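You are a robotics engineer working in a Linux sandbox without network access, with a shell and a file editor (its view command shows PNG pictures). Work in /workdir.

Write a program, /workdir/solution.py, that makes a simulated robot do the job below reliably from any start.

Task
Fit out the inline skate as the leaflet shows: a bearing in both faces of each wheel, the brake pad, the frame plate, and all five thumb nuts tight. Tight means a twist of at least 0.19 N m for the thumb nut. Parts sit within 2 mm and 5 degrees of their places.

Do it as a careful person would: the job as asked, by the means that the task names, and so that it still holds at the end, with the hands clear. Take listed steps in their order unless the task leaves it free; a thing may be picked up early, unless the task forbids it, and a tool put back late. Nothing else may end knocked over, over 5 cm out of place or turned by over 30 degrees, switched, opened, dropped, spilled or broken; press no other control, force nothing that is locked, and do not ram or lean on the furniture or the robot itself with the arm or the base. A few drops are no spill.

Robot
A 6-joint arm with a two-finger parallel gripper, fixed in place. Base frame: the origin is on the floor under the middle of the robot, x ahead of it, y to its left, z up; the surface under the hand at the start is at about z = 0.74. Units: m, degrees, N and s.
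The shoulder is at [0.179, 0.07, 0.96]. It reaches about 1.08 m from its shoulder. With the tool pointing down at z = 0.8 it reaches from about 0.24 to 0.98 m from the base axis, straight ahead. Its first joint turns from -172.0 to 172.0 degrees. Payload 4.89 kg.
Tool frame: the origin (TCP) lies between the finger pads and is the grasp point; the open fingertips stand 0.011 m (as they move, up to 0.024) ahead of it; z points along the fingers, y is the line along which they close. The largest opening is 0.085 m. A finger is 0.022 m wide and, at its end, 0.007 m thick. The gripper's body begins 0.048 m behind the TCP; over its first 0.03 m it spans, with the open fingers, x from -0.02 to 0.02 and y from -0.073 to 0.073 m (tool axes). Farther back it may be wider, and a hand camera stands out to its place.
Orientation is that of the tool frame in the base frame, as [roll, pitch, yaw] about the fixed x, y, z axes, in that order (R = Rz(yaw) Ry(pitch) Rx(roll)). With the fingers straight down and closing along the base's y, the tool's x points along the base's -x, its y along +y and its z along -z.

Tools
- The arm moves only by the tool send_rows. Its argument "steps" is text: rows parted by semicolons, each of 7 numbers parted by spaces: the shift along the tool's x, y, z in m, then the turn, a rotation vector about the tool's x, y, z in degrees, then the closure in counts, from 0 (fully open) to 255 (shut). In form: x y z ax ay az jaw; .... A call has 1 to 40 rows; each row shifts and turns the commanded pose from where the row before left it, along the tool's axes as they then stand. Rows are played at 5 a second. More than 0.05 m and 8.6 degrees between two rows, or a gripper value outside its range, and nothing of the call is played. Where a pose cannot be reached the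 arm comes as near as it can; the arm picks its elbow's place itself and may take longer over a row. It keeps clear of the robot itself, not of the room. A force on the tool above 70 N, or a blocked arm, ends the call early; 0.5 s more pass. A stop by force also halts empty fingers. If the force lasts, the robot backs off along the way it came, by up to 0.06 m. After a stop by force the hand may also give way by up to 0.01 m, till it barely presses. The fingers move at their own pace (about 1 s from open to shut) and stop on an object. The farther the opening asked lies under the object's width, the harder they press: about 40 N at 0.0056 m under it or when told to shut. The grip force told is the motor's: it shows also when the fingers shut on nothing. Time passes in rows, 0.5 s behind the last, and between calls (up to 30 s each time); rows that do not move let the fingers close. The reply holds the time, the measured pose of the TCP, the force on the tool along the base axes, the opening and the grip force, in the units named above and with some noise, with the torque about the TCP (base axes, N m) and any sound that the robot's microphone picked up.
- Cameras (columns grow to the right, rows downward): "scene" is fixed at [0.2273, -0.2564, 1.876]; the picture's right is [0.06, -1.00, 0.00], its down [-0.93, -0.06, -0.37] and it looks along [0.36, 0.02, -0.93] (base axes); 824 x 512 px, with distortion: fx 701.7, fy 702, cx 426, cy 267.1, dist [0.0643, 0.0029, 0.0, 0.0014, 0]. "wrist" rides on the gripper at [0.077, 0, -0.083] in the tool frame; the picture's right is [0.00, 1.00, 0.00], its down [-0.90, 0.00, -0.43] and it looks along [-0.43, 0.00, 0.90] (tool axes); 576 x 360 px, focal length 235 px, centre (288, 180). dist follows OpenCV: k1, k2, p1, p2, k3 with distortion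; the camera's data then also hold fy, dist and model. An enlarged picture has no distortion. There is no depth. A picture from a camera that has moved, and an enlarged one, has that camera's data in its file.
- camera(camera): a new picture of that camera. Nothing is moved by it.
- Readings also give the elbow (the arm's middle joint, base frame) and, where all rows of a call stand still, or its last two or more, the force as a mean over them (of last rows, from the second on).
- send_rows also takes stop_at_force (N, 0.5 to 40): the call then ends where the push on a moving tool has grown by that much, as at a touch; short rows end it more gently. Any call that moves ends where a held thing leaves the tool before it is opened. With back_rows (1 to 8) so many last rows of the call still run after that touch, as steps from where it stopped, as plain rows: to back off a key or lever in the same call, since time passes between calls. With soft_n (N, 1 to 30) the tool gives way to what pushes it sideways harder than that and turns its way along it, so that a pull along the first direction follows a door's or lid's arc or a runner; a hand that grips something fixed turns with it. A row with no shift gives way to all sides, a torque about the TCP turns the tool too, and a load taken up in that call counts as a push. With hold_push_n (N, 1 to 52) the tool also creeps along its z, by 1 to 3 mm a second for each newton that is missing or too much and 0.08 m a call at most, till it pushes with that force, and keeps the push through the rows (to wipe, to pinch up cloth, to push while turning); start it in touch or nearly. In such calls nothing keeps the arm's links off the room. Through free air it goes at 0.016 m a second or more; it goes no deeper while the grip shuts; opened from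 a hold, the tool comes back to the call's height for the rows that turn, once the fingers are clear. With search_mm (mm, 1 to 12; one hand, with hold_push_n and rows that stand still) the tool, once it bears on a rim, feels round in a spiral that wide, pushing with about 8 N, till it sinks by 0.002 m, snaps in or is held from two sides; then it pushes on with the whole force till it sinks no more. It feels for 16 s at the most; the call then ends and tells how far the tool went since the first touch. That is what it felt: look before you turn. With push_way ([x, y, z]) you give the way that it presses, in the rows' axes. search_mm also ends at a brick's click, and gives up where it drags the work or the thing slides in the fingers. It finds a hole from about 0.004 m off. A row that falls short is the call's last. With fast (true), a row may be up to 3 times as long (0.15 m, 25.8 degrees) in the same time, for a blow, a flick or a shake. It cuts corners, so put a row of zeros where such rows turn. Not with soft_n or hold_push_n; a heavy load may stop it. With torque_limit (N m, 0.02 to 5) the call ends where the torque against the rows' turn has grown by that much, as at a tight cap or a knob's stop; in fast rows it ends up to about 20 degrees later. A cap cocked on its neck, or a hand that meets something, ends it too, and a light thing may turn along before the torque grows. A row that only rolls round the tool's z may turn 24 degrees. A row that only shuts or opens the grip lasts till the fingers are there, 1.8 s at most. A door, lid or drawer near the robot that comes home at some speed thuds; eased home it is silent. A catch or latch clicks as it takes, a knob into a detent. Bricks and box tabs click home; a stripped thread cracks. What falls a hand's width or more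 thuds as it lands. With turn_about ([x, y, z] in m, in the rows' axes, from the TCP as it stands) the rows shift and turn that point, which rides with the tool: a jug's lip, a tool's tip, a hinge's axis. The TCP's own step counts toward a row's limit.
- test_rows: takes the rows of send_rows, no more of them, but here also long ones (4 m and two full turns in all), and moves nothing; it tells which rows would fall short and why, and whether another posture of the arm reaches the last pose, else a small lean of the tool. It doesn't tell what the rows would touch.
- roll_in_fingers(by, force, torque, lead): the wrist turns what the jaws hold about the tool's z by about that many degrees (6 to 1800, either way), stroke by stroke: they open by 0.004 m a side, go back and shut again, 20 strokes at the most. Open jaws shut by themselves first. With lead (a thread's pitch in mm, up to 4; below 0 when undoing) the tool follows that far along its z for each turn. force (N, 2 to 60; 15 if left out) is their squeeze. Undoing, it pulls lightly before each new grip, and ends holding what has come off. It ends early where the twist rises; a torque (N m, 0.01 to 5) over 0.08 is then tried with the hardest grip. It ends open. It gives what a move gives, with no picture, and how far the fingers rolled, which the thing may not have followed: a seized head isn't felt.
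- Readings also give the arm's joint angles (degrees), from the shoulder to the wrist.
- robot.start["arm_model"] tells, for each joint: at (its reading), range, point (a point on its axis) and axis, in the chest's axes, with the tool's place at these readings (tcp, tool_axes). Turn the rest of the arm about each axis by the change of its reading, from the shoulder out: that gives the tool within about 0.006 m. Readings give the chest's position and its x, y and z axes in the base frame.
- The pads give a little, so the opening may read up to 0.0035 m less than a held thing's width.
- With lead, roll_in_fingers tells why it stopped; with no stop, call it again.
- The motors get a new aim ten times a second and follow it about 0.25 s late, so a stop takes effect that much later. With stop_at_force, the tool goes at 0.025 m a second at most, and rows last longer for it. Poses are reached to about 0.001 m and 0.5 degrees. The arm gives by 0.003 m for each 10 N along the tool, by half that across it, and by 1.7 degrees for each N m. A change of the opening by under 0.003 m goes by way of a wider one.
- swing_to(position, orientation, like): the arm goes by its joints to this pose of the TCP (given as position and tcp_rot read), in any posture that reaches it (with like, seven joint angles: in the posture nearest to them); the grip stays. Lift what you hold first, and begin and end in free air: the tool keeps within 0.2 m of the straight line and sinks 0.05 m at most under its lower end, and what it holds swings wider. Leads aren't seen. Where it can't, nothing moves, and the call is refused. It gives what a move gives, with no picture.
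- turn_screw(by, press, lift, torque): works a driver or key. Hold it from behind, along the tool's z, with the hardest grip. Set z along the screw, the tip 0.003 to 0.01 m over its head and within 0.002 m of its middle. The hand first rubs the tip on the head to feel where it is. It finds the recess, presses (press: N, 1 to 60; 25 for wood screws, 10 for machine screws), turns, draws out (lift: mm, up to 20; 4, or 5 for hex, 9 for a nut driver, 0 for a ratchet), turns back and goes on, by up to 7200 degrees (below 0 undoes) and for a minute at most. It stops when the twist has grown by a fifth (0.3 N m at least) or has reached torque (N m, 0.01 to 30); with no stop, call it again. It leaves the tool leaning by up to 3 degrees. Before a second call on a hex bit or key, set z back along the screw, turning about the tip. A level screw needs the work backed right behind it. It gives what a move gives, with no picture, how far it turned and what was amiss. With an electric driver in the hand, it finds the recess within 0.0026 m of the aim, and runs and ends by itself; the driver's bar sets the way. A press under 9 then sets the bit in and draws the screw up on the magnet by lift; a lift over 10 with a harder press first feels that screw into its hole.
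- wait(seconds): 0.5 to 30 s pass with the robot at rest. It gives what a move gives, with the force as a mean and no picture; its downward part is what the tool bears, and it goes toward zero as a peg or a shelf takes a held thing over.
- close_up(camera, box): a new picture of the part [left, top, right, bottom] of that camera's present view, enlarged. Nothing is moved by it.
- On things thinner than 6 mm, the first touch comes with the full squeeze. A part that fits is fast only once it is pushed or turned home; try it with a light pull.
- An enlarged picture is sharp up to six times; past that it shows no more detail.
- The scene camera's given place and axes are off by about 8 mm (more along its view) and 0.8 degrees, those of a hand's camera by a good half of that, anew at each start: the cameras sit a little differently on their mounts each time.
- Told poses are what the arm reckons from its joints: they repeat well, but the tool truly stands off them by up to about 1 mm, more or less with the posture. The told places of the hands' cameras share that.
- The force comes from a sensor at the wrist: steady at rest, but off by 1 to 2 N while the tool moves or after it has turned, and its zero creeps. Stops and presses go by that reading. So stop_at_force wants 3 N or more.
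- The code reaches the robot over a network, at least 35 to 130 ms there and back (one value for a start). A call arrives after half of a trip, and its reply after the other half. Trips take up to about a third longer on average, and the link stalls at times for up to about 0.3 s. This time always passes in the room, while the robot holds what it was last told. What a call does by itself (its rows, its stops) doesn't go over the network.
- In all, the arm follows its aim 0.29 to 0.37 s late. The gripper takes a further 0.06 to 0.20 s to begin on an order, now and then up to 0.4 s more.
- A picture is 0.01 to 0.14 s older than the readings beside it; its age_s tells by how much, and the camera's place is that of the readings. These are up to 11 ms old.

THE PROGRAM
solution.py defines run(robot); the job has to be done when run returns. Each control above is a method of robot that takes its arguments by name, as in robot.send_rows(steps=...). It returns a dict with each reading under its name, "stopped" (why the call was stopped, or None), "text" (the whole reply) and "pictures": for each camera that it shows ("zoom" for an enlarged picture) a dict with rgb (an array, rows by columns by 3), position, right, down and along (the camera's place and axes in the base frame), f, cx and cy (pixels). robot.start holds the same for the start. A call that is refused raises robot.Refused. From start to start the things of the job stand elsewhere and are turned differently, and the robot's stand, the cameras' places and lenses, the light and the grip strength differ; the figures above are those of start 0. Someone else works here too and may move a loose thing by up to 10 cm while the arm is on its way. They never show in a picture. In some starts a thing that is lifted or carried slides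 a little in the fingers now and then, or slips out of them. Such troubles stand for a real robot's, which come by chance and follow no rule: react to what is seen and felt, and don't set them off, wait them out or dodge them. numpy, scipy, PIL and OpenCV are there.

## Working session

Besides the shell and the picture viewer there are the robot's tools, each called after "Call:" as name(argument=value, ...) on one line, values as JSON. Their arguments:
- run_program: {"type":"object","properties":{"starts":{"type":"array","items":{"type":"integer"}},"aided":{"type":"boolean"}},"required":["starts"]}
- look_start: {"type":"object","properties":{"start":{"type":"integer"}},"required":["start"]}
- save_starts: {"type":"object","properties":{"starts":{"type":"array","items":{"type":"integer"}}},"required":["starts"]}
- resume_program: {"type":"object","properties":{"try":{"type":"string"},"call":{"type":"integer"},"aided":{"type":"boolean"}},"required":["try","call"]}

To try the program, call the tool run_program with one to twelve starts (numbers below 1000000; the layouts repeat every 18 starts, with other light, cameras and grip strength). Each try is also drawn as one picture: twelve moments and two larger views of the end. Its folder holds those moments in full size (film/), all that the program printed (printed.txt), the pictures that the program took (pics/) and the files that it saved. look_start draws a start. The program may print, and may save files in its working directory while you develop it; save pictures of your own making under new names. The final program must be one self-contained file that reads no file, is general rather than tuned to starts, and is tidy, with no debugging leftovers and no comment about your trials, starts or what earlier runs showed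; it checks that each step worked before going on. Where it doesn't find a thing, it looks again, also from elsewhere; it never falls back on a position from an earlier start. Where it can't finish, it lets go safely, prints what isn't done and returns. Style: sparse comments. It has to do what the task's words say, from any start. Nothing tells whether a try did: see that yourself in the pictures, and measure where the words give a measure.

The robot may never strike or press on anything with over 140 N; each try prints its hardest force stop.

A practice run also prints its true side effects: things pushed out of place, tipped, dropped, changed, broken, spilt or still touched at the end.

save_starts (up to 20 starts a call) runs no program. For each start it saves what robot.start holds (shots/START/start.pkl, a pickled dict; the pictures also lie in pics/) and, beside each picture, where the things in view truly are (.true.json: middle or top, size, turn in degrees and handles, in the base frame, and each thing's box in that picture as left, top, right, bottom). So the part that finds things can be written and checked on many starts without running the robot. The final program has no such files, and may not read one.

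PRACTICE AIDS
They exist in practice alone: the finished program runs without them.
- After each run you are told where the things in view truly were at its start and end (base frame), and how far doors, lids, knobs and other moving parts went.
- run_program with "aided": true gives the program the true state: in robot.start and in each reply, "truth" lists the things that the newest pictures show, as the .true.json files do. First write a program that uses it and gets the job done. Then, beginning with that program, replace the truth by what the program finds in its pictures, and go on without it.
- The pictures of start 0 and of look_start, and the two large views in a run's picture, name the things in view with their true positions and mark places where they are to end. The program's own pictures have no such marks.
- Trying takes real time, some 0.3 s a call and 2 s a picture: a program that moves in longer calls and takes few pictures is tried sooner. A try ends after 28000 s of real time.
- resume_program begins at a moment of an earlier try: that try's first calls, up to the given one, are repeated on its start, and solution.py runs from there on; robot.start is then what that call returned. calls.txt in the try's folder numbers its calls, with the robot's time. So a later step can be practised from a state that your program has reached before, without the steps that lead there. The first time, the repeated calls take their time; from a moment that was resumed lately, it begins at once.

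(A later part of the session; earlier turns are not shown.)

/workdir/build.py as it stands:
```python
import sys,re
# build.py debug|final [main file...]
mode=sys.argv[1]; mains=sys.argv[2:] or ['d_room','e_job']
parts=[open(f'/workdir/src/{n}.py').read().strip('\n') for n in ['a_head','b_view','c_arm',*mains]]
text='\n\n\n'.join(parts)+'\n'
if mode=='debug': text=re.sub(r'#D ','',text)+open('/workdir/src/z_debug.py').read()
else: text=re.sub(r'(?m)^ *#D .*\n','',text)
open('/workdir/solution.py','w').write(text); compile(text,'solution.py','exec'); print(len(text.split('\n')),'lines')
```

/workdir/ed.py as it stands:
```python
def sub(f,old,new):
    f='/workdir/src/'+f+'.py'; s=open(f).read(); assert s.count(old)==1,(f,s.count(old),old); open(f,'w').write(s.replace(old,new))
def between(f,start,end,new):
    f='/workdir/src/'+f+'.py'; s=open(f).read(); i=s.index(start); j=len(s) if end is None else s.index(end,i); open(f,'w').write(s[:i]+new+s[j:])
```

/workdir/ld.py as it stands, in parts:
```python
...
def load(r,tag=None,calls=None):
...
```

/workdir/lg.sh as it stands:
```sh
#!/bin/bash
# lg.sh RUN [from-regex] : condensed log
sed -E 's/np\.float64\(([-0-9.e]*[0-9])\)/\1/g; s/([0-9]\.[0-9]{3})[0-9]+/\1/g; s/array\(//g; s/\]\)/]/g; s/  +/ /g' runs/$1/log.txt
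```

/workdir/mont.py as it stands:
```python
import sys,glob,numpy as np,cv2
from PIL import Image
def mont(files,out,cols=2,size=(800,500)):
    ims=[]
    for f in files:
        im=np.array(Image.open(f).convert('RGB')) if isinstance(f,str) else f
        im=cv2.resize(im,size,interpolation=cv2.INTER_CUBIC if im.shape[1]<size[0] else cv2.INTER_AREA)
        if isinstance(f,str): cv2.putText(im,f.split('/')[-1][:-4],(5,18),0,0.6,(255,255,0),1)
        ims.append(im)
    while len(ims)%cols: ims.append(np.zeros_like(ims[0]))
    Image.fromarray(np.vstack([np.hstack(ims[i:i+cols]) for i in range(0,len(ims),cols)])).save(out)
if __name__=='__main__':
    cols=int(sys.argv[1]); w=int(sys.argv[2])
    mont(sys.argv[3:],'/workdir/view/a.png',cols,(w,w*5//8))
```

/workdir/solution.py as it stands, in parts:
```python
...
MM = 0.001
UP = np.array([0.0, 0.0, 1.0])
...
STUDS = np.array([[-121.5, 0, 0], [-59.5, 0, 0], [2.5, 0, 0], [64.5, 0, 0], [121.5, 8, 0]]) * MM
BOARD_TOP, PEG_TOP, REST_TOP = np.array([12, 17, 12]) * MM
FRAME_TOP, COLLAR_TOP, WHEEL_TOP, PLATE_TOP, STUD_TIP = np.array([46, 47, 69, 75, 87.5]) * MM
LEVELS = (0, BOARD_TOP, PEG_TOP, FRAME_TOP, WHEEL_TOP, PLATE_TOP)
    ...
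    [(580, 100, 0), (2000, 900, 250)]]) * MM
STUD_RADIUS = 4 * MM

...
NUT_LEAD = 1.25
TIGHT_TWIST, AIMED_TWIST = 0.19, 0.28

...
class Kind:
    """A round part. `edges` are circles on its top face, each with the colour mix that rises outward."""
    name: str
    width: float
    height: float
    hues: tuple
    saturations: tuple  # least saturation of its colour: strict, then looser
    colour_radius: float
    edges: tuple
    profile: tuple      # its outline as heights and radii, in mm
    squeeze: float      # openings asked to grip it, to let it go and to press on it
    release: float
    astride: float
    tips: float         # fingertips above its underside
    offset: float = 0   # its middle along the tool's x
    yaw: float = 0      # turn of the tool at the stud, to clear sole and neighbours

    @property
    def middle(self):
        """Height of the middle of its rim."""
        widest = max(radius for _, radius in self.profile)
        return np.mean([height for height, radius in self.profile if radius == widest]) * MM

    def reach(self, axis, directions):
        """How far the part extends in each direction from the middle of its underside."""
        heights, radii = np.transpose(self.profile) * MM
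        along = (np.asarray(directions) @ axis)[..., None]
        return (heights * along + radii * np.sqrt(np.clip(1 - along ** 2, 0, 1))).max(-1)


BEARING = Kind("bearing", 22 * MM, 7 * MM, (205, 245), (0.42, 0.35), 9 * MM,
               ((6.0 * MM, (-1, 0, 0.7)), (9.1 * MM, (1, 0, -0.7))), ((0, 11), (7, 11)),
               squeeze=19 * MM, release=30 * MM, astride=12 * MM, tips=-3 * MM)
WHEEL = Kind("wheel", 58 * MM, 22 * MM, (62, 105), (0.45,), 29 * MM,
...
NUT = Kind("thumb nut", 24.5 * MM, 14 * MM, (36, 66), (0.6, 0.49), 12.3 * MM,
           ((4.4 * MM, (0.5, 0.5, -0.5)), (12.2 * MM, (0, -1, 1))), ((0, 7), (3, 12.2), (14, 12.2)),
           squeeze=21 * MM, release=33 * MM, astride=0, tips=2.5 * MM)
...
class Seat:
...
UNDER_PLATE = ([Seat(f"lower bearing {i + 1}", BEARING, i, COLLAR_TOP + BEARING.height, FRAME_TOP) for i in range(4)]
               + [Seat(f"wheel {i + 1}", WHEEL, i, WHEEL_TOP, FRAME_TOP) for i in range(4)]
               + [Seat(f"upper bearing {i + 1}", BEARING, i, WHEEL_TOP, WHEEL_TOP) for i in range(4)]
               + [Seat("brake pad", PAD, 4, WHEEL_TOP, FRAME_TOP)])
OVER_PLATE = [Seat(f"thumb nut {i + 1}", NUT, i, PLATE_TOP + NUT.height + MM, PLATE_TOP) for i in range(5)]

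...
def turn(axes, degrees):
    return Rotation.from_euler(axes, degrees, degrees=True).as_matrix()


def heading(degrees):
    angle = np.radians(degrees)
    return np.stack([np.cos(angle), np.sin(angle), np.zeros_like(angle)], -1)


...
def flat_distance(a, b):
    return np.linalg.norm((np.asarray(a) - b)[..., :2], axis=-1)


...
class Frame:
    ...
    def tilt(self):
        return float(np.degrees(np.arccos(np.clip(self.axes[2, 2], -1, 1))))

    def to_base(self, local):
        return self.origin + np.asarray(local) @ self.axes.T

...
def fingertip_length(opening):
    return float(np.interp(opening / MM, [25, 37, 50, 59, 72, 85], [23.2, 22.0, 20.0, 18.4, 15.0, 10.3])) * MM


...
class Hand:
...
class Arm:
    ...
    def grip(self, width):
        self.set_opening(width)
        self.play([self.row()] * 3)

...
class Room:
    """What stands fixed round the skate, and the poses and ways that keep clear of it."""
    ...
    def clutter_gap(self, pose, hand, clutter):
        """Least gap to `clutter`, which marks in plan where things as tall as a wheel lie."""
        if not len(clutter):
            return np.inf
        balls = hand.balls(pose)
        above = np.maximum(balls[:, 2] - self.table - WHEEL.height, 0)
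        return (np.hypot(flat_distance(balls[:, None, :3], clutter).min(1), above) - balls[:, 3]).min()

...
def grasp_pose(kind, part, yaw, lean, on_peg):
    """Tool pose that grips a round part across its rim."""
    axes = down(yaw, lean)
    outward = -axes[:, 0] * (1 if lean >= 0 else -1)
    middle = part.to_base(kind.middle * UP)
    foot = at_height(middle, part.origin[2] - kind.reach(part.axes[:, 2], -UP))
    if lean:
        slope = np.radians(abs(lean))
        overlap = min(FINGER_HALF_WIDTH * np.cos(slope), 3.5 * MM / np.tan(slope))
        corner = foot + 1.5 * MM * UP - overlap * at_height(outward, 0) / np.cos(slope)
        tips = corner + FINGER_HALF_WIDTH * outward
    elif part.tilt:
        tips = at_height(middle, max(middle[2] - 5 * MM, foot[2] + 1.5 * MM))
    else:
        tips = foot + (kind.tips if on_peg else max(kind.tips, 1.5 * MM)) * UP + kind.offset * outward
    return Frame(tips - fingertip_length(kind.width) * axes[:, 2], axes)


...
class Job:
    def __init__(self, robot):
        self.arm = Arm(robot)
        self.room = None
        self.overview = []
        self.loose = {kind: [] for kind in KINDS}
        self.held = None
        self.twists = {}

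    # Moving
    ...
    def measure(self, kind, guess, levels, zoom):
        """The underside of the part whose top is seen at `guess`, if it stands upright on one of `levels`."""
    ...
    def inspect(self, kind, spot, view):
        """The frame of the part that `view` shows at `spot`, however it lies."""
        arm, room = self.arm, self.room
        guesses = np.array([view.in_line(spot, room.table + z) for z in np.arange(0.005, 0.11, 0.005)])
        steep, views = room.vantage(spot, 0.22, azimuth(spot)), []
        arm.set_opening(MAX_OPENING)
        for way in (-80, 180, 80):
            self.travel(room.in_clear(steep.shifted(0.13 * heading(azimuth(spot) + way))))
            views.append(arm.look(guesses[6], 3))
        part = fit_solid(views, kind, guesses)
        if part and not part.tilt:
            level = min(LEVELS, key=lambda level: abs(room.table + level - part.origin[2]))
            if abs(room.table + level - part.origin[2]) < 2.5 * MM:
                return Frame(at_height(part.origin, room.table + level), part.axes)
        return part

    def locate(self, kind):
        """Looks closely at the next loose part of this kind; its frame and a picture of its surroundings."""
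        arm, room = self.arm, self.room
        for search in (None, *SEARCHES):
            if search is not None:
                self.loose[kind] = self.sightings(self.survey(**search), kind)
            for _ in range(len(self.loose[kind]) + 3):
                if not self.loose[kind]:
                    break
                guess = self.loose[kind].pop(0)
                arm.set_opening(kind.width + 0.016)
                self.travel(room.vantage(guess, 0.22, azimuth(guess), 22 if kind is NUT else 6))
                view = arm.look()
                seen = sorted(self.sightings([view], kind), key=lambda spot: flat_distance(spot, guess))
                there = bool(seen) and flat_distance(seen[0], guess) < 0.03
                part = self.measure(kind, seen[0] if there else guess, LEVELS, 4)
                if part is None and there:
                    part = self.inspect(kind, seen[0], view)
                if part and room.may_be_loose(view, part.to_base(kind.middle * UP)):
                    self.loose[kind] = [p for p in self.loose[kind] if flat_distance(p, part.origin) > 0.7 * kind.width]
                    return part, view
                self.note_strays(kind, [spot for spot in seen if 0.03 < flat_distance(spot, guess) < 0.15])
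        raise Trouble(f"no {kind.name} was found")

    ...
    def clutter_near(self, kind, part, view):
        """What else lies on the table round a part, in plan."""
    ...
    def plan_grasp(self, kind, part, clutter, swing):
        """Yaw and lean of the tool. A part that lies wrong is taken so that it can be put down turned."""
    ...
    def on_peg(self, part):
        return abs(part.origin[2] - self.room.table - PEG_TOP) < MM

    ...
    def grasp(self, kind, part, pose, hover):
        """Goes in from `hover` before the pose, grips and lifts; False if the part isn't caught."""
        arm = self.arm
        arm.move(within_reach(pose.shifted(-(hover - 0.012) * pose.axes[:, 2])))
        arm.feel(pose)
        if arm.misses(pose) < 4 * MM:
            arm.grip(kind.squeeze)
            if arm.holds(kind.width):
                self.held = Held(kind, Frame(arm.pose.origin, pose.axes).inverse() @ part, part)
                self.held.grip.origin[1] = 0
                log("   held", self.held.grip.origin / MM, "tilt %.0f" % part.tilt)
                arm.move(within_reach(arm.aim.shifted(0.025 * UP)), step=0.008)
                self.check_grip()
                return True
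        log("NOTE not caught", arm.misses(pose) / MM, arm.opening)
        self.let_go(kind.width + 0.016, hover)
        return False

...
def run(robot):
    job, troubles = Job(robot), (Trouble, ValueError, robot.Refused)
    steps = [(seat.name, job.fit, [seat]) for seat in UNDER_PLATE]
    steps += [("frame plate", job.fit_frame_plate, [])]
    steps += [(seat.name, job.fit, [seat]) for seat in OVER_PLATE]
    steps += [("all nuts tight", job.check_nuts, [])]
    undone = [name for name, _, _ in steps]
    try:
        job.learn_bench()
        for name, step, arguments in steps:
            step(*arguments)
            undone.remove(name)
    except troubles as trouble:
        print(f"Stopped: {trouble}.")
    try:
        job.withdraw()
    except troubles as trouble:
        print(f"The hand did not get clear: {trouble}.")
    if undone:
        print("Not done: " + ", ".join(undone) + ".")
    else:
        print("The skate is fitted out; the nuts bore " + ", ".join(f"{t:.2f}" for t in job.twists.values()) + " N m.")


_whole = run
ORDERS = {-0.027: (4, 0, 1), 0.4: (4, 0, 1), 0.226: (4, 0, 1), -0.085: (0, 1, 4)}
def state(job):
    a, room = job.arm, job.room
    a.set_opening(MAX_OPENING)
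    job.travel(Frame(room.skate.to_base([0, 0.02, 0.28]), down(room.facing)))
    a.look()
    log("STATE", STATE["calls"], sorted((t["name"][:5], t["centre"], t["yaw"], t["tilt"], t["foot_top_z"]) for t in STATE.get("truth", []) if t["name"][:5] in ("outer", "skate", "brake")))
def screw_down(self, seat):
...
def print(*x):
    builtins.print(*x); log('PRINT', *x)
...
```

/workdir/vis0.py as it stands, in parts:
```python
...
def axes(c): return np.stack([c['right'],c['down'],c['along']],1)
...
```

```bash
cd /workdir && cp -r src src_v4 && python3 - <<'E'
from ed import *
sub('a_head','BOARD_TOP, PEG_TOP, REST_TOP = np.array([12, 17, 12]) * MM','BOARD_TOP, RACK_TOP, PEG_TOP, REST_TOP = np.array([12, 8, 17, 12]) * MM')
sub('a_head','STUD_RADIUS = 4 * MM','STUD_RADIUS, PEG_RADIUS = 4 * MM, 8 * MM')
sub('a_head','TIGHT_TWIST, AIMED_TWIST = 0.19, 0.28','TIGHT_TWIST, AIMED_TWIST = 0.19, 0.31')
sub('a_head','''    yaw: float = 0      # turn of the tool at the stud, to clear sole and neighbours
''','''    yaw: float = 0      # turn of the tool at the stud, to clear sole and neighbours
    levels: tuple = LEVELS  # heights that it may come to lie on
''')
sub('a_head','astride=12 * MM, tips=-3 * MM)','''astride=12 * MM, tips=-3 * MM,
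               levels=(*LEVELS, RACK_TOP, 23 * MM))''')
sub('a_head','''OVER_PLATE = [Seat(f"thumb nut {i + 1}", NUT, i, PLATE_TOP + NUT.height + MM, PLATE_TOP) for i in range(5)]''',
'''# The end nuts go first: they draw the plate down, which would slacken nuts set between them.
OVER_PLATE = [Seat(f"thumb nut {i + 1}", NUT, i, PLATE_TOP + NUT.height + MM, PLATE_TOP) for i in (4, 0, 1, 2, 3)]''')
sub('e_job','level = min(LEVELS, key=','level = min(kind.levels, key=')
sub('e_job','seen[0] if there else guess, LEVELS, 4)','seen[0] if there else guess, kind.levels, 4)')
sub('e_job','''        self.held = None
        self.twists = {}
''','''        self.empty_pegs = []
        self.held = None
        self.twists = {}
''')
sub('e_job','''        middle = part.to_base(kind.middle * UP)
        raised = not part.tilt and part.origin[2] - self.room.table > 5 * MM
        if raised or middle[2] - self.room.table > kind.width / 2 + 5 * MM:
            return np.zeros((0, 3))
''','''        if self.on_peg(part):
            return np.zeros((0, 3))
        middle = part.to_base(kind.middle * UP)
        raised = not part.tilt and part.origin[2] - self.room.table > 5 * MM
        if raised or middle[2] - self.room.table > kind.width / 2 + 5 * MM:
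            pegs = [peg for peg in self.empty_pegs + self.loose[BEARING] if flat_distance(peg, middle) > kind.width / 2]
            return np.reshape([peg + PEG_RADIUS * heading(np.arange(0, 360, 45.0)) for peg in pegs], (-1, 3))
''')
sub('e_job','''                self.held.grip.origin[1] = 0
''','''                self.held.grip.origin[1] = 0
                if self.on_peg(part):
                    self.empty_pegs.append(part.origin)
''')
open('src/x_f.py','w').write('''_whole = run
def run(robot):
    UNDER_PLATE[3:] = []
    OVER_PLATE[:] = []
    Job.fit_frame_plate = lambda self: None
    Job.check_nuts = lambda self: None
    _whole(robot)
''')
E
python3 build.py final && awk 'length>120' solution.py; python3 build.py debug d_room e_job x_f
```

```text
1733 lines
1824 lines
```

Call:
run_program(starts=[314], aided=true)

```text
start 314: the program ran to its end; ended at 201 s after 104 calls; force stops 0; side effects: none; picture: runs/044_start314/film.png
truly, at the start (base frame, m): ball bearing middle [0.569, 0.132, 0.76], turned -89.0 degrees; ball bearing middle [0.57, 0.076, 0.76], turned -89.0 degrees; ball bearing middle [0.625, 0.133, 0.76], turned -89.0 degrees; ball bearing middle [0.626, 0.077, 0.76], turned -89.0 degrees; ball bearing middle [0.681, 0.133, 0.76], turned -89.0 degrees; ball bearing middle [0.682, 0.077, 0.76], turned -89.0 degrees; ball bearing middle [0.737, 0.134, 0.76], turned -89.0 degrees; ball bearing middle [0.738, 0.078, 0.76], turned -89.0 degrees; skate wheel middle [0.604, 0.254, 0.751], turned 152.0 degrees; skate wheel middle [0.495, 0.336, 0.751], turned -147.0 degrees; skate wheel middle [0.798, 0.306, 0.751], turned 96.0 degrees; skate wheel middle [0.706, 0.252, 0.751], turned -71.0 degrees; brake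 pad middle [0.771, -0.587, 0.751], turned 134.0 degrees; outer frame plate middle [0.7, -0.421, 0.755], turned -12.0 degrees; thumb nut middle [0.506, -0.426, 0.747], turned -180.0 degrees; thumb nut middle [0.515, -0.472, 0.747], turned 63.0 degrees
truly, at the end (base frame, m): ball bearing middle [0.6, -0.099, 0.79], turned -89.0 degrees; ball bearing middle [0.6, -0.037, 0.79], turned -86.0 degrees; ball bearing middle [0.625, 0.133, 0.76], turned -89.0 degrees; ball bearing middle [0.6, -0.161, 0.79], turned -84.0 degrees; ball bearing middle [0.681, 0.133, 0.76], turned -89.0 degrees; ball bearing middle [0.682, 0.077, 0.76], turned -89.0 degrees; ball bearing middle [0.737, 0.134, 0.76], turned -89.0 degrees; ball bearing middle [0.738, 0.078, 0.76], turned -89.0 degrees; skate wheel middle [0.604, 0.254, 0.751], turned 152.0 degrees; skate wheel middle [0.495, 0.336, 0.751], turned -147.0 degrees; skate wheel middle [0.798, 0.306, 0.751], turned 96.0 degrees; skate wheel middle [0.706, 0.252, 0.751], turned -71.0 degrees; brake pad middle [0.771, -0.587, 0.751], turned 134.0 degrees; outer frame plate middle [0.7, -0.421, 0.755], turned -12.0 degrees; thumb nut middle [0.506, -0.426, 0.747], turned -180.0 degrees; thumb nut middle [0.515, -0.472, 0.747], turned 63.0 degrees
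The skate is fitted out; the nuts bore  N m.
```

```bash
cd /workdir && ./lg.sh 044_start314 | sed -n '/SLIPPED/,/=====/p' | grep -E "SLIPPED|measure|best|held|caught|on stud|feel top" | cut -c1-150; python3 - <<'E'
from ed import *
sub('e_job','''        print("The skate is fitted out; the nuts bore " + ", ".join(f"{t:.2f}" for t in job.twists.values()) + " N m.")''',
'''        twists = ", ".join(f"{twist:.2f}" for _, twist in sorted(job.twists.items()))
        print(f"The skate is fitted out; the nuts bore {twists} N m.")''')
E
python3 build.py final && awk 'length>120' solution.py; grep -n -E "log\(|STATE|truth|open\(|pickle" solution.py; python3 -m pyflakes solution.py 2>&1 | head; cp solution.py final_b.py
```

```text
1734 lines
417:    shade = ndimage.gaussian_filter(np.log(view.sample(face)[..., :2].mean(-1) + 5), 1, mode=("wrap", "nearest"))
python3.13: No module named pyflakes
```

```bash
cd /workdir && ./lg.sh 044_start314 | sed -n '/===== lower bearing 1/,$p' | grep -E "=====|SLIPPED|measure|best|held|caught|on stud|feel top|in hand" | cut -c1-150
```

```text
===== lower bearing 1 41 76.1
 best [0 6 0] worth 23.8 clear 63.8 stretch 0.490 roll 13
 measure bearing ([570.76, 75.87, 764.34], 1.000, 0.044, 17.087)
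 best [0.08 0. ] worth 12.0 clear 40.1 stretch 0.404 roll 6
 measure bearing ([570.85, 75.98, 764.34], 0.999, 0.045, 16.906)
 held [ 0.78 0. 19.73] tilt 0
 in hand bearing ([-0.34, 0.33, 0. ], [-0.49, 0.32, 0.22], 0.011, 0.068)
 on stud lower bearing 1 0 0 depth 36.6 [-0.12 0.21 50.9 ]
 feel top [-121.5 0. 0. ] rise 0.2
===== lower bearing 2 61 119.6
 best [0 6 0] worth 23.8 clear 112.7 stretch 0.500 roll 13
 measure bearing ([569.89, 131.99, 764.34], 1.000, 0.05, 17.036)
 best [0.08 0. ] worth 12.0 clear 55.2 stretch 0.415 roll -0
 measure bearing ([569.92, 131.89, 764.34], 1.000, 0.044, 17.062)
 held [ 0.53 0. 20.04] tilt 0
 in hand bearing ([-0.42, 0.14, -0. ], [-0.73, 0.13, 0.43], 0.011, 0.09)
 on stud lower bearing 2 0 0 depth 37.4 [-0.11 -0.12 50.1 ]
 feel top [-59.5 0. 0. ] rise 0.2
===== lower bearing 3 81 158.8
 best [0 6 0] worth 23.8 clear 62.7 stretch 0.543 roll 12
 measure bearing ([626.78, 76.61, 764.34], 1.000, 0.036, 17.037)
 best [0.08 0. ] worth 12.0 clear 12.1 stretch 0.461 roll 5
 measure bearing ([626.72, 77.08, 764.34], 1.001, 0.041, 17.286)
 held [ 0.34 0. 19.97] tilt 0
 in hand bearing ([-0.07, 0.38, 0. ], [-0.41, 0.37, 0.48], 0.014, 0.094)
 on stud lower bearing 3 0 0 depth 2.4 [-0.43 -0.19 85.09]
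 feel top [2.5 0. 0. ] rise 0.3
```

```bash
cd /workdir && diff runs/043_start314/solution.py runs/044_start314/solution.py | head -120; for r in 040_start104 042_start227 043_start202 043_start265 043_start309 043_start314 044_start314; do echo $r $(./lg.sh $r | sed -n '/===== lower bearing 1/,/===== wheel 1/p' | grep " held " | awk '{print $(NF-2)}' | paste -sd' '); done; ./lg.sh 043_start314 | grep -E "^(table|skate|mount)"; ./lg.sh 044_start314 | grep -E "^(table|skate|mount)"; ./lg.sh 044_start314 | sed -n '/===== lower bearing 1/,/===== lower bearing 2/p' | head -16 | cut -c1-170
```

```text
27c27
< BOARD_TOP, PEG_TOP, REST_TOP = np.array([12, 17, 12]) * MM
---
> BOARD_TOP, RACK_TOP, PEG_TOP, REST_TOP = np.array([12, 8, 17, 12]) * MM
42c42
< STUD_RADIUS = 4 * MM
---
> STUD_RADIUS, PEG_RADIUS = 4 * MM, 8 * MM
50c50
< TIGHT_TWIST, AIMED_TWIST = 0.19, 0.28
---
> TIGHT_TWIST, AIMED_TWIST = 0.19, 0.31
74a75
>     levels: tuple = LEVELS  # heights that it may come to lie on
91c92,93
<                squeeze=19 * MM, release=30 * MM, astride=12 * MM, tips=-3 * MM)
---
>                squeeze=19 * MM, release=30 * MM, astride=12 * MM, tips=-3 * MM,
>                levels=(*LEVELS, RACK_TOP, 23 * MM))
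117c119,120
< OVER_PLATE = [Seat(f"thumb nut {i + 1}", NUT, i, PLATE_TOP + NUT.height + MM, PLATE_TOP) for i in range(5)]
---
> # The end nuts go first: they draw the plate down, which would slacken nuts set between them.
> OVER_PLATE = [Seat(f"thumb nut {i + 1}", NUT, i, PLATE_TOP + NUT.height + MM, PLATE_TOP) for i in (4, 0, 1, 2, 3)]
1027a1031
>         self.empty_pegs = []
1234c1238
<             level = min(LEVELS, key=lambda level: abs(room.table + level - part.origin[2]))
---
>             level = min(kind.levels, key=lambda level: abs(room.table + level - part.origin[2]))
1254c1258
<                 part = self.measure(kind, seen[0] if there else guess, LEVELS, 4)
---
>                 part = self.measure(kind, seen[0] if there else guess, kind.levels, 4)
1280a1285,1286
>         if self.on_peg(part):
>             return np.zeros((0, 3))
1284c1290,1291
<             return np.zeros((0, 3))
---
>             pegs = [peg for peg in self.empty_pegs + self.loose[BEARING] if flat_distance(peg, middle) > kind.width / 2]
>             return np.reshape([peg + PEG_RADIUS * heading(np.arange(0, 360, 45.0)) for peg in pegs], (-1, 3))
1390a1398,1399
>                 if self.on_peg(part):
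>                     self.empty_pegs.append(part.origin)
1765,1787d1773
< ORDERS = {-0.027: (4, 0, 1), 0.4: (4, 0, 1), 0.226: (4, 0, 1), -0.085: (0, 1, 4)}
< def state(job):
<     a, room = job.arm, job.room
<     a.set_opening(MAX_OPENING)
<     job.travel(Frame(room.skate.to_base([0, 0.02, 0.28]), down(room.facing)))
<     a.look()
<     log("STATE", STATE["calls"], sorted((t["name"][:5], t["centre"], t["yaw"], t["tilt"], t["foot_top_z"]) for t in STATE.get("truth", []) if t["name"][:5] in ("outer", "skate", "brake")))
< def screw_down(self, seat):
<     arm, room = self.arm, self.room
<     rise = self.feel_top(STUDS[seat.stud], seat.top, 0, 5)
<     if rise < 3 * MM: return False
<     tips = seat.top + rise - NUT.height + 3.5 * MM
<     pose = Frame(room.skate.to_base(STUDS[seat.stud] + (tips + fingertip_length(0)) * UP), down(room.facing))
<     arm.grip(NUT.release + 4 * MM)
<     self.travel(pose.shifted(0.02 * UP)); arm.settle_at(pose.shifted(0.016 * UP)); arm.feel(pose)
<     arm.roll(1800); arm.roll(900)
<     if seat.stud == 0 and OVER_PLATE[0].stud == 4: arm.roll(200)
<     for n in range(7):
<         if arm.tighten(0.24) > 0.22: break
<     arm.back_off(0.03)
<     self.feel_top(STUDS[seat.stud], seat.top, 0, 5)
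<     state(self)
<     return True
1789,1792c1775,1778
<     key = min(ORDERS, key=lambda k: abs(k - robot.start["pictures"]["scene"]["position"][0]))
<     OVER_PLATE[:] = [OVER_PLATE[i] for i in ORDERS[key]]
<     log("ORDER", ORDERS[key])
<     Job.screw_down = screw_down
---
>     UNDER_PLATE[3:] = []
>     OVER_PLATE[:] = []
>     Job.fit_frame_plate = lambda self: None
>     Job.check_nuts = lambda self: None
040_start104 20.25] 20.75] 19.64] 20.13]
042_start227 24.82] 24.82] 20.32] 25.13]
043_start202 ] 24.48] 25.37] 24.68]
043_start265 24.51] 25.03] 25.25] 24.43]
043_start309 20.59] 20.09] 20.39] 19.89]
043_start314 25.14] 24.34] the
044_start314 19.73] 20.04] 19.97]
table 0.512
mount 45 8 [ 2.15 5.61 -11.01] [ 0.05 0.08 -0.19] 0.337 0.136
mount 43 8 [ 2.18 5.57 -11.06] [ 0.04 0.08 -0.21] 0.324 0.157
skate [ 601.25 -158.15 740.51] -89.962 0.259
table 0.339
mount 46 8 [ 1.99 5.9 -10.79] [ 0.16 0.14 -0.46] 0.333 0.261
mount 46 8 [ 1.97 5.85 -10.76] [ 0.15 0.15 -0.48] 0.315 -0.027
skate [ 601.32 -158.47 740.34] -89.921 0.094
===== lower bearing 1 41 76.1
 best [0 6 0] worth 23.8 clear 63.8 stretch 0.490 roll 13
 42 84.0 w94 travel/locate/pick/fit 12 [621.8 83.2 901.8] yaw 8 lag 1.5 F [0.7, -0.3, -0.9] op 0.038 0.1 
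 measure bearing ([570.76, 75.87, 764.34], 1.000, 0.044, 17.087)
 best [0.08 0. ] worth 12.0 clear 40.1 stretch 0.404 roll 6
 45 86.7 w98 travel/pick/fit 6 [569.7 75.9 818.3] yaw 0 lag 0.6 F [0.6, 0.4, -0.4] op 0.038 0.0 
 measure bearing ([570.85, 75.98, 764.34], 0.999, 0.045, 16.906)
 at hover bearing [570.76 75.87 757.34] [0.09 0.11 0. ]
 47 88.5 w100 grasp/pick/fit 4 [569.7 75.8 805.8] yaw 0 lag 0.8 F [0.5, 0.0, -0.1] op 0.038 0.0 
 48 90.7 w101 grasp/pick/fit 7 {'stop_at_force': 6} [570.9 76.3 777.6] yaw 0 lag 1.2 F [-0.1, 0.0, 0.1] op 0.038 0.0 
 49 92.5 w104 grip/grasp/pick/fit 3 [570.9 76.3 777.6] yaw 0 lag 1.2 F [0.2, 0.2, 0.1] op 0.022 10.6 
 held [ 0.78 0. 19.73] tilt 0
 50 94.7 w107 grasp/pick/fit 7 [570.6 76.2 802.7] yaw 0 lag 0.9 F [0.3, -0.1, -0.9] op 0.022 11.0 
 51 98.7 w111 travel/slide_on/fit 16 [601.8 -35.9 859.6] yaw 0 lag 1.4 F [-0.2, -0.4, -0.4] op 0.022 10.2 
 in hand bearing ([-0.34, 0.33, 0. ], [-0.49, 0.32, 0.22], 0.011, 0.068)
 53 100.5 w114 settle_at/slide_on/fit 4 [600.8 -37.1 851.6] yaw 0 lag 0.7 F [0.0, 0.1, -0.5] op 0.022 10.6 
```

```bash
cd /workdir && python3 - <<'E'
from ed import *
sub('a_head','return float(np.degrees(np.arccos(np.clip(self.axes[2, 2], -1, 1))))','return round(float(np.degrees(np.arccos(np.clip(self.axes[2, 2], -1, 1)))), 3)')
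E
python3 build.py final && cp solution.py final_b.py && cat ld.py && python3 - <<'E'
import sys; sys.path.insert(0,'/workdir')
from ld import *
import solution as S, numpy as np, types
print('old residue', np.mean([S.turn('z',y)[2,2]<1 for y in np.random.rand(200)*360]), 'now', max(S.Frame(np.zeros(3),S.turn('z',y)).tilt for y in np.random.rand(500)*360))
V=load('043_start314','measure',(78,84))
job=S.Job.__new__(S.Job); job.room=S.Room(S.Frame(np.array([601.25,-158.15,740.51])*1e-3,S.turn('z',-89.962)))
job.loose={k:[] for k in S.KINDS}; job.held=None
job.loose[S.BEARING]=[np.array([x,y,0.7645]) for x in (0.625,0.681,0.737) for y in (0.077,0.133)]
job.empty_pegs=[np.array([0.571,0.076,0.7575]),np.array([0.570,0.132,0.7575])]
v=V[0]; v=v[0] if isinstance(v,tuple) else v
job.arm=types.SimpleNamespace(look=lambda *a: v)
part=job.measure(S.BEARING,np.array([0.549,0.130,0.7645]),S.BEARING.levels,4)
print(part.origin*1000, part.origin[2]-job.room.table)
cl=job.clutter_near(S.BEARING,part,v); print(cl.shape)
for swing in (0,60,-60,90):
    yaw,lean=job.plan_grasp(S.BEARING,part,cl,swing); p=S.grasp_pose(S.BEARING,part,yaw,lean,job.on_peg(part))
    print(swing,round(yaw),lean,'tips above table',round((p.origin[2]-S.fingertip_length(0.022)-job.room.table)*1000,1),'gap',round(job.room.clutter_gap(p,S.Hand(0.038),cl)*1000,1))
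job.loose[S.BEARING]=[]; job.empty_pegs=[]; cl=job.clutter_near(S.BEARING,part,v); print(cl.shape, job.plan_grasp(S.BEARING,part,cl,0))
E
```

```text
1734 lines
import pickle,sys,glob,json,os,re,numpy as np,warnings
from PIL import Image
def log(*a): print(*a)
def truth_near(*a): return ""
for f in ("a_head","b_view","c_arm","d_room","e_job"):
    if os.path.exists(f'/workdir/src/{f}.py'): exec(open(f'/workdir/src/{f}.py').read().replace('#D ','' if os.environ.get('D') else '#D '))
from mont import mont
np.set_printoptions(precision=2,suppress=True,linewidth=200)
def load_old(r,tag=None,mount=np.zeros(6)):
    out=[]
    for s in pickle.load(open(f'/workdir/runs/{r}/shots.pkl','rb')):
        if tag is None or s[0] in tag.split(','):
            v=View(s[1],mount); v.tag,v.p,v.R,v.target=s[0],s[2],s[3],s[4]; out.append(v)
    return out
def pic(f,mount=np.zeros(6),gains=1):
    d=json.load(open(f[:-4]+'.json')); d['rgb']=np.array(Image.open(f).convert('RGB')); return View(d,mount,gains)
def load(r,tag=None,calls=None):
    out=[]; S=pickle.load(open(f'/workdir/runs/{r}/shots.pkl','rb'))
    files=sorted([f for f in glob.glob(f'/workdir/runs/{r}/pics/*.png') if 'scene' not in f],key=lambda f:int(re.search(r'(\d+)_\w+.png',f).group(1)))
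    k=0
    for s in S:
        while k<len(files) and not np.allclose(json.load(open(files[k][:-4]+'.json'))['position'],s['told'],atol=1e-5): k+=1
        if k>=len(files): break
        if (tag is None or re.search(tag,s['tag'])) and (calls is None or calls[0]<=s['call']<=calls[1]):
            v=pic(files[k],s['mount'],s.get('gains',1)); v.__dict__.update({q:s[q] for q in s if q!='told'}); v.file=files[k]; out.append(v)
        k+=1
    return out
def show(views,cols=3,w=620,out='view/a.png'):
    ims=[]
    for v in views:
        im=v.rgb.clip(0,255).astype(np.uint8).copy(); cv2.putText(im,f'{v.call} {v.tag[:30]}',(5,20),0,.6,(255,255,0),2); ims.append(im)
    mont(ims,out,cols,(w,w*5//8))
old residue 0.22 now 0.0
[549.25 130.02 748.51] 0.008000000000000007
(64, 3)
0 0 0 tips above table 9.5 gap 13.1
60 15 0 tips above table 9.5 gap 12.3
-60 0 0 tips above table 9.5 gap 13.1
90 15 0 tips above table 9.5 gap 12.3
(0, 3) (0.0379999999999967, 0)
```

Call:
run_program(starts=[410,401,405,412])

```text
start 410: the program ran to its end; ended at 2087 s after 818 calls; force stops 0; side effects: none; picture: runs/045_start410/film.png
truly, at the start (base frame, m): ball bearing middle [0.587, 0.166, 0.76], turned -90.0 degrees; ball bearing middle [0.587, 0.11, 0.76], turned -90.0 degrees; ball bearing middle [0.643, 0.166, 0.76], turned -90.0 degrees; ball bearing middle [0.643, 0.11, 0.76], turned -90.0 degrees; ball bearing middle [0.699, 0.166, 0.76], turned -90.0 degrees; ball bearing middle [0.699, 0.11, 0.76], turned -90.0 degrees; ball bearing middle [0.755, 0.166, 0.76], turned -90.0 degrees; ball bearing middle [0.755, 0.11, 0.76], turned -90.0 degrees; skate wheel middle [0.555, 0.279, 0.751], turned -31.0 degrees; skate wheel middle [0.72, 0.3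, 0.751], turned 47.0 degrees; skate wheel middle [0.56, -0.076, 0.751], turned 169.0 degrees; skate wheel middle [0.856, 0.308, 0.751], turned 64.0 degrees; brake pad middle [0.618, -0.476, 0.751], turned 28.0 degrees; outer frame plate middle [0.728, -0.377, 0.755], turned 8.0 degrees; thumb nut middle [0.779, -0.582, 0.747], turned 37.0 degrees; thumb nut middle [0.568, -0.614, 0.747], turned -104.0 degrees
truly, at the end (base frame, m): skate wheel middle [0.65, -0.098, 0.798], turned -32.0 degrees; skate wheel middle [0.65, -0.161, 0.798], turned 48.0 degrees; skate wheel middle [0.65, -0.037, 0.798], turned 170.0 degrees; skate wheel middle [0.65, -0.223, 0.798], turned 66.0 degrees; brake pad middle [0.658, -0.28, 0.798], turned 44.0 degrees; outer frame plate middle [0.661, -0.158, 0.812], turned -90.0 degrees; thumb nut middle [0.65, -0.161, 0.823], turned 47.0 degrees; thumb nut middle [0.65, -0.037, 0.823], turned 24.0 degrees; thumb nut middle [0.65, -0.099, 0.823], turned 177.0 degrees; thumb nut middle [0.658, -0.28, 0.822], turned 162.0 degrees; thumb nut middle [0.65, -0.223, 0.823], turned -5.0 degrees; frame rest middle [0.728, -0.377, 0.746], turned 8.0 degrees; bearing board middle [0.671, 0.138, 0.751], turned -90.0 degrees; leaflet middle [0.949, -0.02, 0.873], turned -90.0 degrees
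The skate is fitted out; the nuts bore 0.38, 0.31, 0.35, 0.39, 0.39 N m.

start 401: the program ran to its end; ended at 4147 s after 2357 calls; force stops 0; side effects: none; picture: runs/045_start401/film.png
truly, at the start (base frame, m): ball bearing middle [0.62, 0.046, 0.76], turned -85.0 degrees; ball bearing middle [0.625, -0.009, 0.76], turned -85.0 degrees; ball bearing middle [0.676, 0.052, 0.76], turned -85.0 degrees; ball bearing middle [0.681, -0.004, 0.76], turned -85.0 degrees; ball bearing middle [0.731, 0.057, 0.76], turned -85.0 degrees; ball bearing middle [0.737, 0.001, 0.76], turned -85.0 degrees; ball bearing middle [0.787, 0.062, 0.76], turned -85.0 degrees; ball bearing middle [0.792, 0.006, 0.76], turned -85.0 degrees; skate wheel middle [0.603, 0.198, 0.751], turned -140.0 degrees; skate wheel middle [0.568, -0.124, 0.751], turned -53.0 degrees; skate wheel middle [0.87, 0.243, 0.751], turned 152.0 degrees; skate wheel middle [0.718, 0.163, 0.751], turned -78.0 degrees; brake pad middle [0.85, -0.591, 0.751], turned -75.0 degrees; outer frame plate middle [0.7, -0.505, 0.755], turned 0.0 degrees; thumb nut middle [0.92, -0.487, 0.747], turned -114.0 degrees; thumb nut middle [0.627, -0.62, 0.747], turned 103.0 degrees
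truly, at the end (base frame, m): skate wheel middle [0.651, -0.199, 0.798], turned -140.0 degrees; skate wheel middle [0.651, -0.136, 0.798], turned -55.0 degrees; skate wheel middle [0.65, -0.323, 0.798], turned 153.0 degrees; skate wheel middle [0.65, -0.26, 0.798], turned -78.0 degrees; brake pad middle [0.658, -0.38, 0.798], turned -69.0 degrees; outer frame plate middle [0.66, -0.258, 0.813], turned -90.0 degrees; thumb nut middle [0.65, -0.261, 0.823], turned -115.0 degrees; thumb nut middle [0.65, -0.199, 0.823], turned 104.0 degrees; thumb nut middle [0.658, -0.38, 0.822], turned 55.0 degrees; thumb nut middle [0.65, -0.137, 0.823], turned -3.0 degrees; thumb nut middle [0.65, -0.323, 0.823], turned -15.0 degrees; frame rest middle [0.7, -0.505, 0.746], turned 0.0 degrees; bearing board middle [0.706, 0.026, 0.751], turned -85.0 degrees; leaflet middle [0.943, -0.127, 0.873], turned -89.0 degrees
Stopped: thumb nut 5 did not bear the twist.
Not done: all nuts tight.

start 405: the program ran to its end; ended at 2139 s after 761 calls; force stops 0; side effects: none; picture: runs/045_start405/film.png
truly, at the start (base frame, m): ball bearing middle [0.593, 0.198, 0.76], turned -90.0 degrees; ball bearing middle [0.593, 0.142, 0.76], turned -90.0 degrees; ball bearing middle [0.649, 0.198, 0.76], turned -90.0 degrees; ball bearing middle [0.649, 0.142, 0.76], turned -90.0 degrees; ball bearing middle [0.705, 0.198, 0.76], turned -90.0 degrees; ball bearing middle [0.705, 0.142, 0.76], turned -90.0 degrees; ball bearing middle [0.761, 0.198, 0.76], turned -90.0 degrees; ball bearing middle [0.761, 0.142, 0.76], turned -90.0 degrees; skate wheel middle [0.558, 0.297, 0.751], turned 11.0 degrees; skate wheel middle [0.653, 0.394, 0.751], turned 143.0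 degrees; skate wheel middle [0.792, 0.321, 0.751], turned 63.0 degrees; skate wheel middle [0.886, 0.358, 0.751], turned -115.0 degrees; brake pad middle [0.585, -0.177, 0.751], turned 118.0 degrees; outer frame plate middle [0.686, -0.389, 0.755], turned -7.0 degrees; thumb nut middle [0.76, -0.569, 0.747], turned 102.0 degrees; thumb nut middle [0.653, -0.559, 0.747], turned -70.0 degrees
truly, at the end (base frame, m): skate wheel middle [0.65, 0.013, 0.798], turned 11.0 degrees; skate wheel middle [0.65, -0.05, 0.798], turned 145.0 degrees; skate wheel middle [0.65, -0.111, 0.798], turned 63.0 degrees; skate wheel middle [0.65, -0.173, 0.798], turned -115.0 degrees; brake pad middle [0.658, -0.23, 0.798], turned 147.0 degrees; outer frame plate middle [0.661, -0.108, 0.812], turned -90.0 degrees; thumb nut middle [0.65, -0.173, 0.823], turned 103.0 degrees; thumb nut middle [0.65, -0.049, 0.823], turned -75.0 degrees; thumb nut middle [0.658, -0.23, 0.822], turned -129.0 degrees; thumb nut middle [0.65, 0.013, 0.823], turned -50.0 degrees; thumb nut middle [0.65, -0.111, 0.823], turned -45.0 degrees; bearing board middle [0.677, 0.17, 0.751], turned -90.0 degrees; frame rest middle [0.688, -0.416, 0.746], turned 6.0 degrees; leaflet middle [0.944, 0.016, 0.873], turned -88.0 degrees
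The skate is fitted out; the nuts bore 0.41, 0.33, 0.50, 0.46, 0.34 N m.

start 412: the program ran to its end; ended at 2154 s after 779 calls; force stops 0; side effects: none; picture: runs/045_start412/film.png
truly, at the start (base frame, m): ball bearing middle [0.649, 0.116, 0.76], turned -101.0 degrees; ball bearing middle [0.639, 0.061, 0.76], turned -101.0 degrees; ball bearing middle [0.704, 0.105, 0.76], turned -101.0 degrees; ball bearing middle [0.693, 0.05, 0.76], turned -101.0 degrees; ball bearing middle [0.759, 0.094, 0.76], turned -101.0 degrees; ball bearing middle [0.748, 0.039, 0.76], turned -101.0 degrees; ball bearing middle [0.814, 0.084, 0.76], turned -101.0 degrees; ball bearing middle [0.803, 0.029, 0.76], turned -101.0 degrees; skate wheel middle [0.632, 0.222, 0.751], turned -179.0 degrees; skate wheel middle [0.755, 0.234, 0.751], turned -21.0 degrees; skate wheel middle [0.853, 0.291, 0.751], turned -83.0 degrees; skate wheel middle [0.979, 0.224, 0.751], turned 51.0 degrees; brake pad middle [0.688, -0.617, 0.751], turned 129.0 degrees; outer frame plate middle [0.718, -0.454, 0.755], turned 2.0 degrees; thumb nut middle [0.597, -0.26, 0.747], turned -155.0 degrees; thumb nut middle [0.941, -0.469, 0.747], turned 94.0 degrees
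truly, at the end (base frame, m): skate wheel middle [0.7, -0.087, 0.798], turned -179.0 degrees; skate wheel middle [0.7, -0.149, 0.798], turned -21.0 degrees; skate wheel middle [0.701, -0.21, 0.798], turned -84.0 degrees; skate wheel middle [0.7, -0.273, 0.798], turned 35.0 degrees; brake pad middle [0.708, -0.33, 0.798], turned 116.0 degrees; outer frame plate middle [0.711, -0.208, 0.813], turned -90.0 degrees; thumb nut middle [0.708, -0.33, 0.822], turned 97.0 degrees; thumb nut middle [0.7, -0.273, 0.823], turned 94.0 degrees; thumb nut middle [0.7, -0.211, 0.823], turned -144.0 degrees; thumb nut middle [0.7, -0.149, 0.823], turned 161.0 degrees; thumb nut middle [0.7, -0.087, 0.823], turned -96.0 degrees; frame rest middle [0.718, -0.454, 0.746], turned 2.0 degrees; bearing board middle [0.726, 0.072, 0.751], turned -101.0 degrees; leaflet middle [0.992, -0.078, 0.873], turned -90.0 degrees
The skate is fitted out; the nuts bore 0.41, 0.44, 0.41, 0.53, 0.40 N m.
```

```bash
cd /workdir && nproc && ls -la --time-style=full-iso runs/045_start4*/calls.txt && cat runs/045_start401/printed.txt && python3 - <<'E'
import re
for s in (401,410):
    L=[l.split() for l in open(f'runs/045_start{s}/calls.txt')]
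    print(s, L[500])
    out=[];prev=0;n=0;last=None
    for l in L:
        k,t,name=int(l[0]),float(l[1]),l[3]
        if name=='roll_in_fingers': out.append(f'R{k}@{t:.0f}({t-prev:.0f}s)')
        elif name in('camera',) and t>700: out.append(f'cam{k}')
        prev=t
    print(' '.join(out))
E
```

```text
2
-rw-r--r-- 1 agent agent 54886 1970-01-01 00:00:00.000000000 +0000 runs/045_start401/calls.txt
-rw-r--r-- 1 agent agent 16812 1970-01-01 00:00:00.000000000 +0000 runs/045_start405/calls.txt
-rw-r--r-- 1 agent agent 18078 1970-01-01 00:00:00.000000000 +0000 runs/045_start410/calls.txt
-rw-r--r-- 1 agent agent 17209 1970-01-01 00:00:00.000000000 +0000 runs/045_start412/calls.txt
Stopped: thumb nut 5 did not bear the twist.
Not done: all nuts tight.
401 ['501', '1003.0', 's', 'send_rows']
cam415 R439@828(64s) R440@889(61s) R441@923(35s) R497@998(13s) cam590 R617@1210(65s) R618@1270(61s) R619@1308(37s) cam652 R673@1445(65s) R674@1506(61s) R675@1530(24s) R731@1602(12s) cam765 cam780 R807@1776(65s) R808@1838(62s) R809@1863(25s) R865@1935(12s) cam901 cam915 R941@2105(64s) R942@2167(61s) R943@2191(24s) R1052@2344(33s) R1148@2466(13s) R1412@2842(70s) R1520@2995(34s) R1628@3148(34s) R1913@3550(72s) R2024@3701(26s) R2135@3892(68s)
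410 ['501', '1182.0', 's', 'send_rows']
cam407 R432@814(65s) R433@876(62s) R434@912(35s) cam458 R483@1049(65s) R484@1112(63s) R485@1159(47s) cam503 R529@1294(65s) R530@1358(64s) R531@1383(25s) cam555 cam569 R596@1545(66s) R597@1607(63s) R598@1633(25s) cam623 cam637 R664@1794(65s) R665@1856(62s) R666@1881(25s)
```

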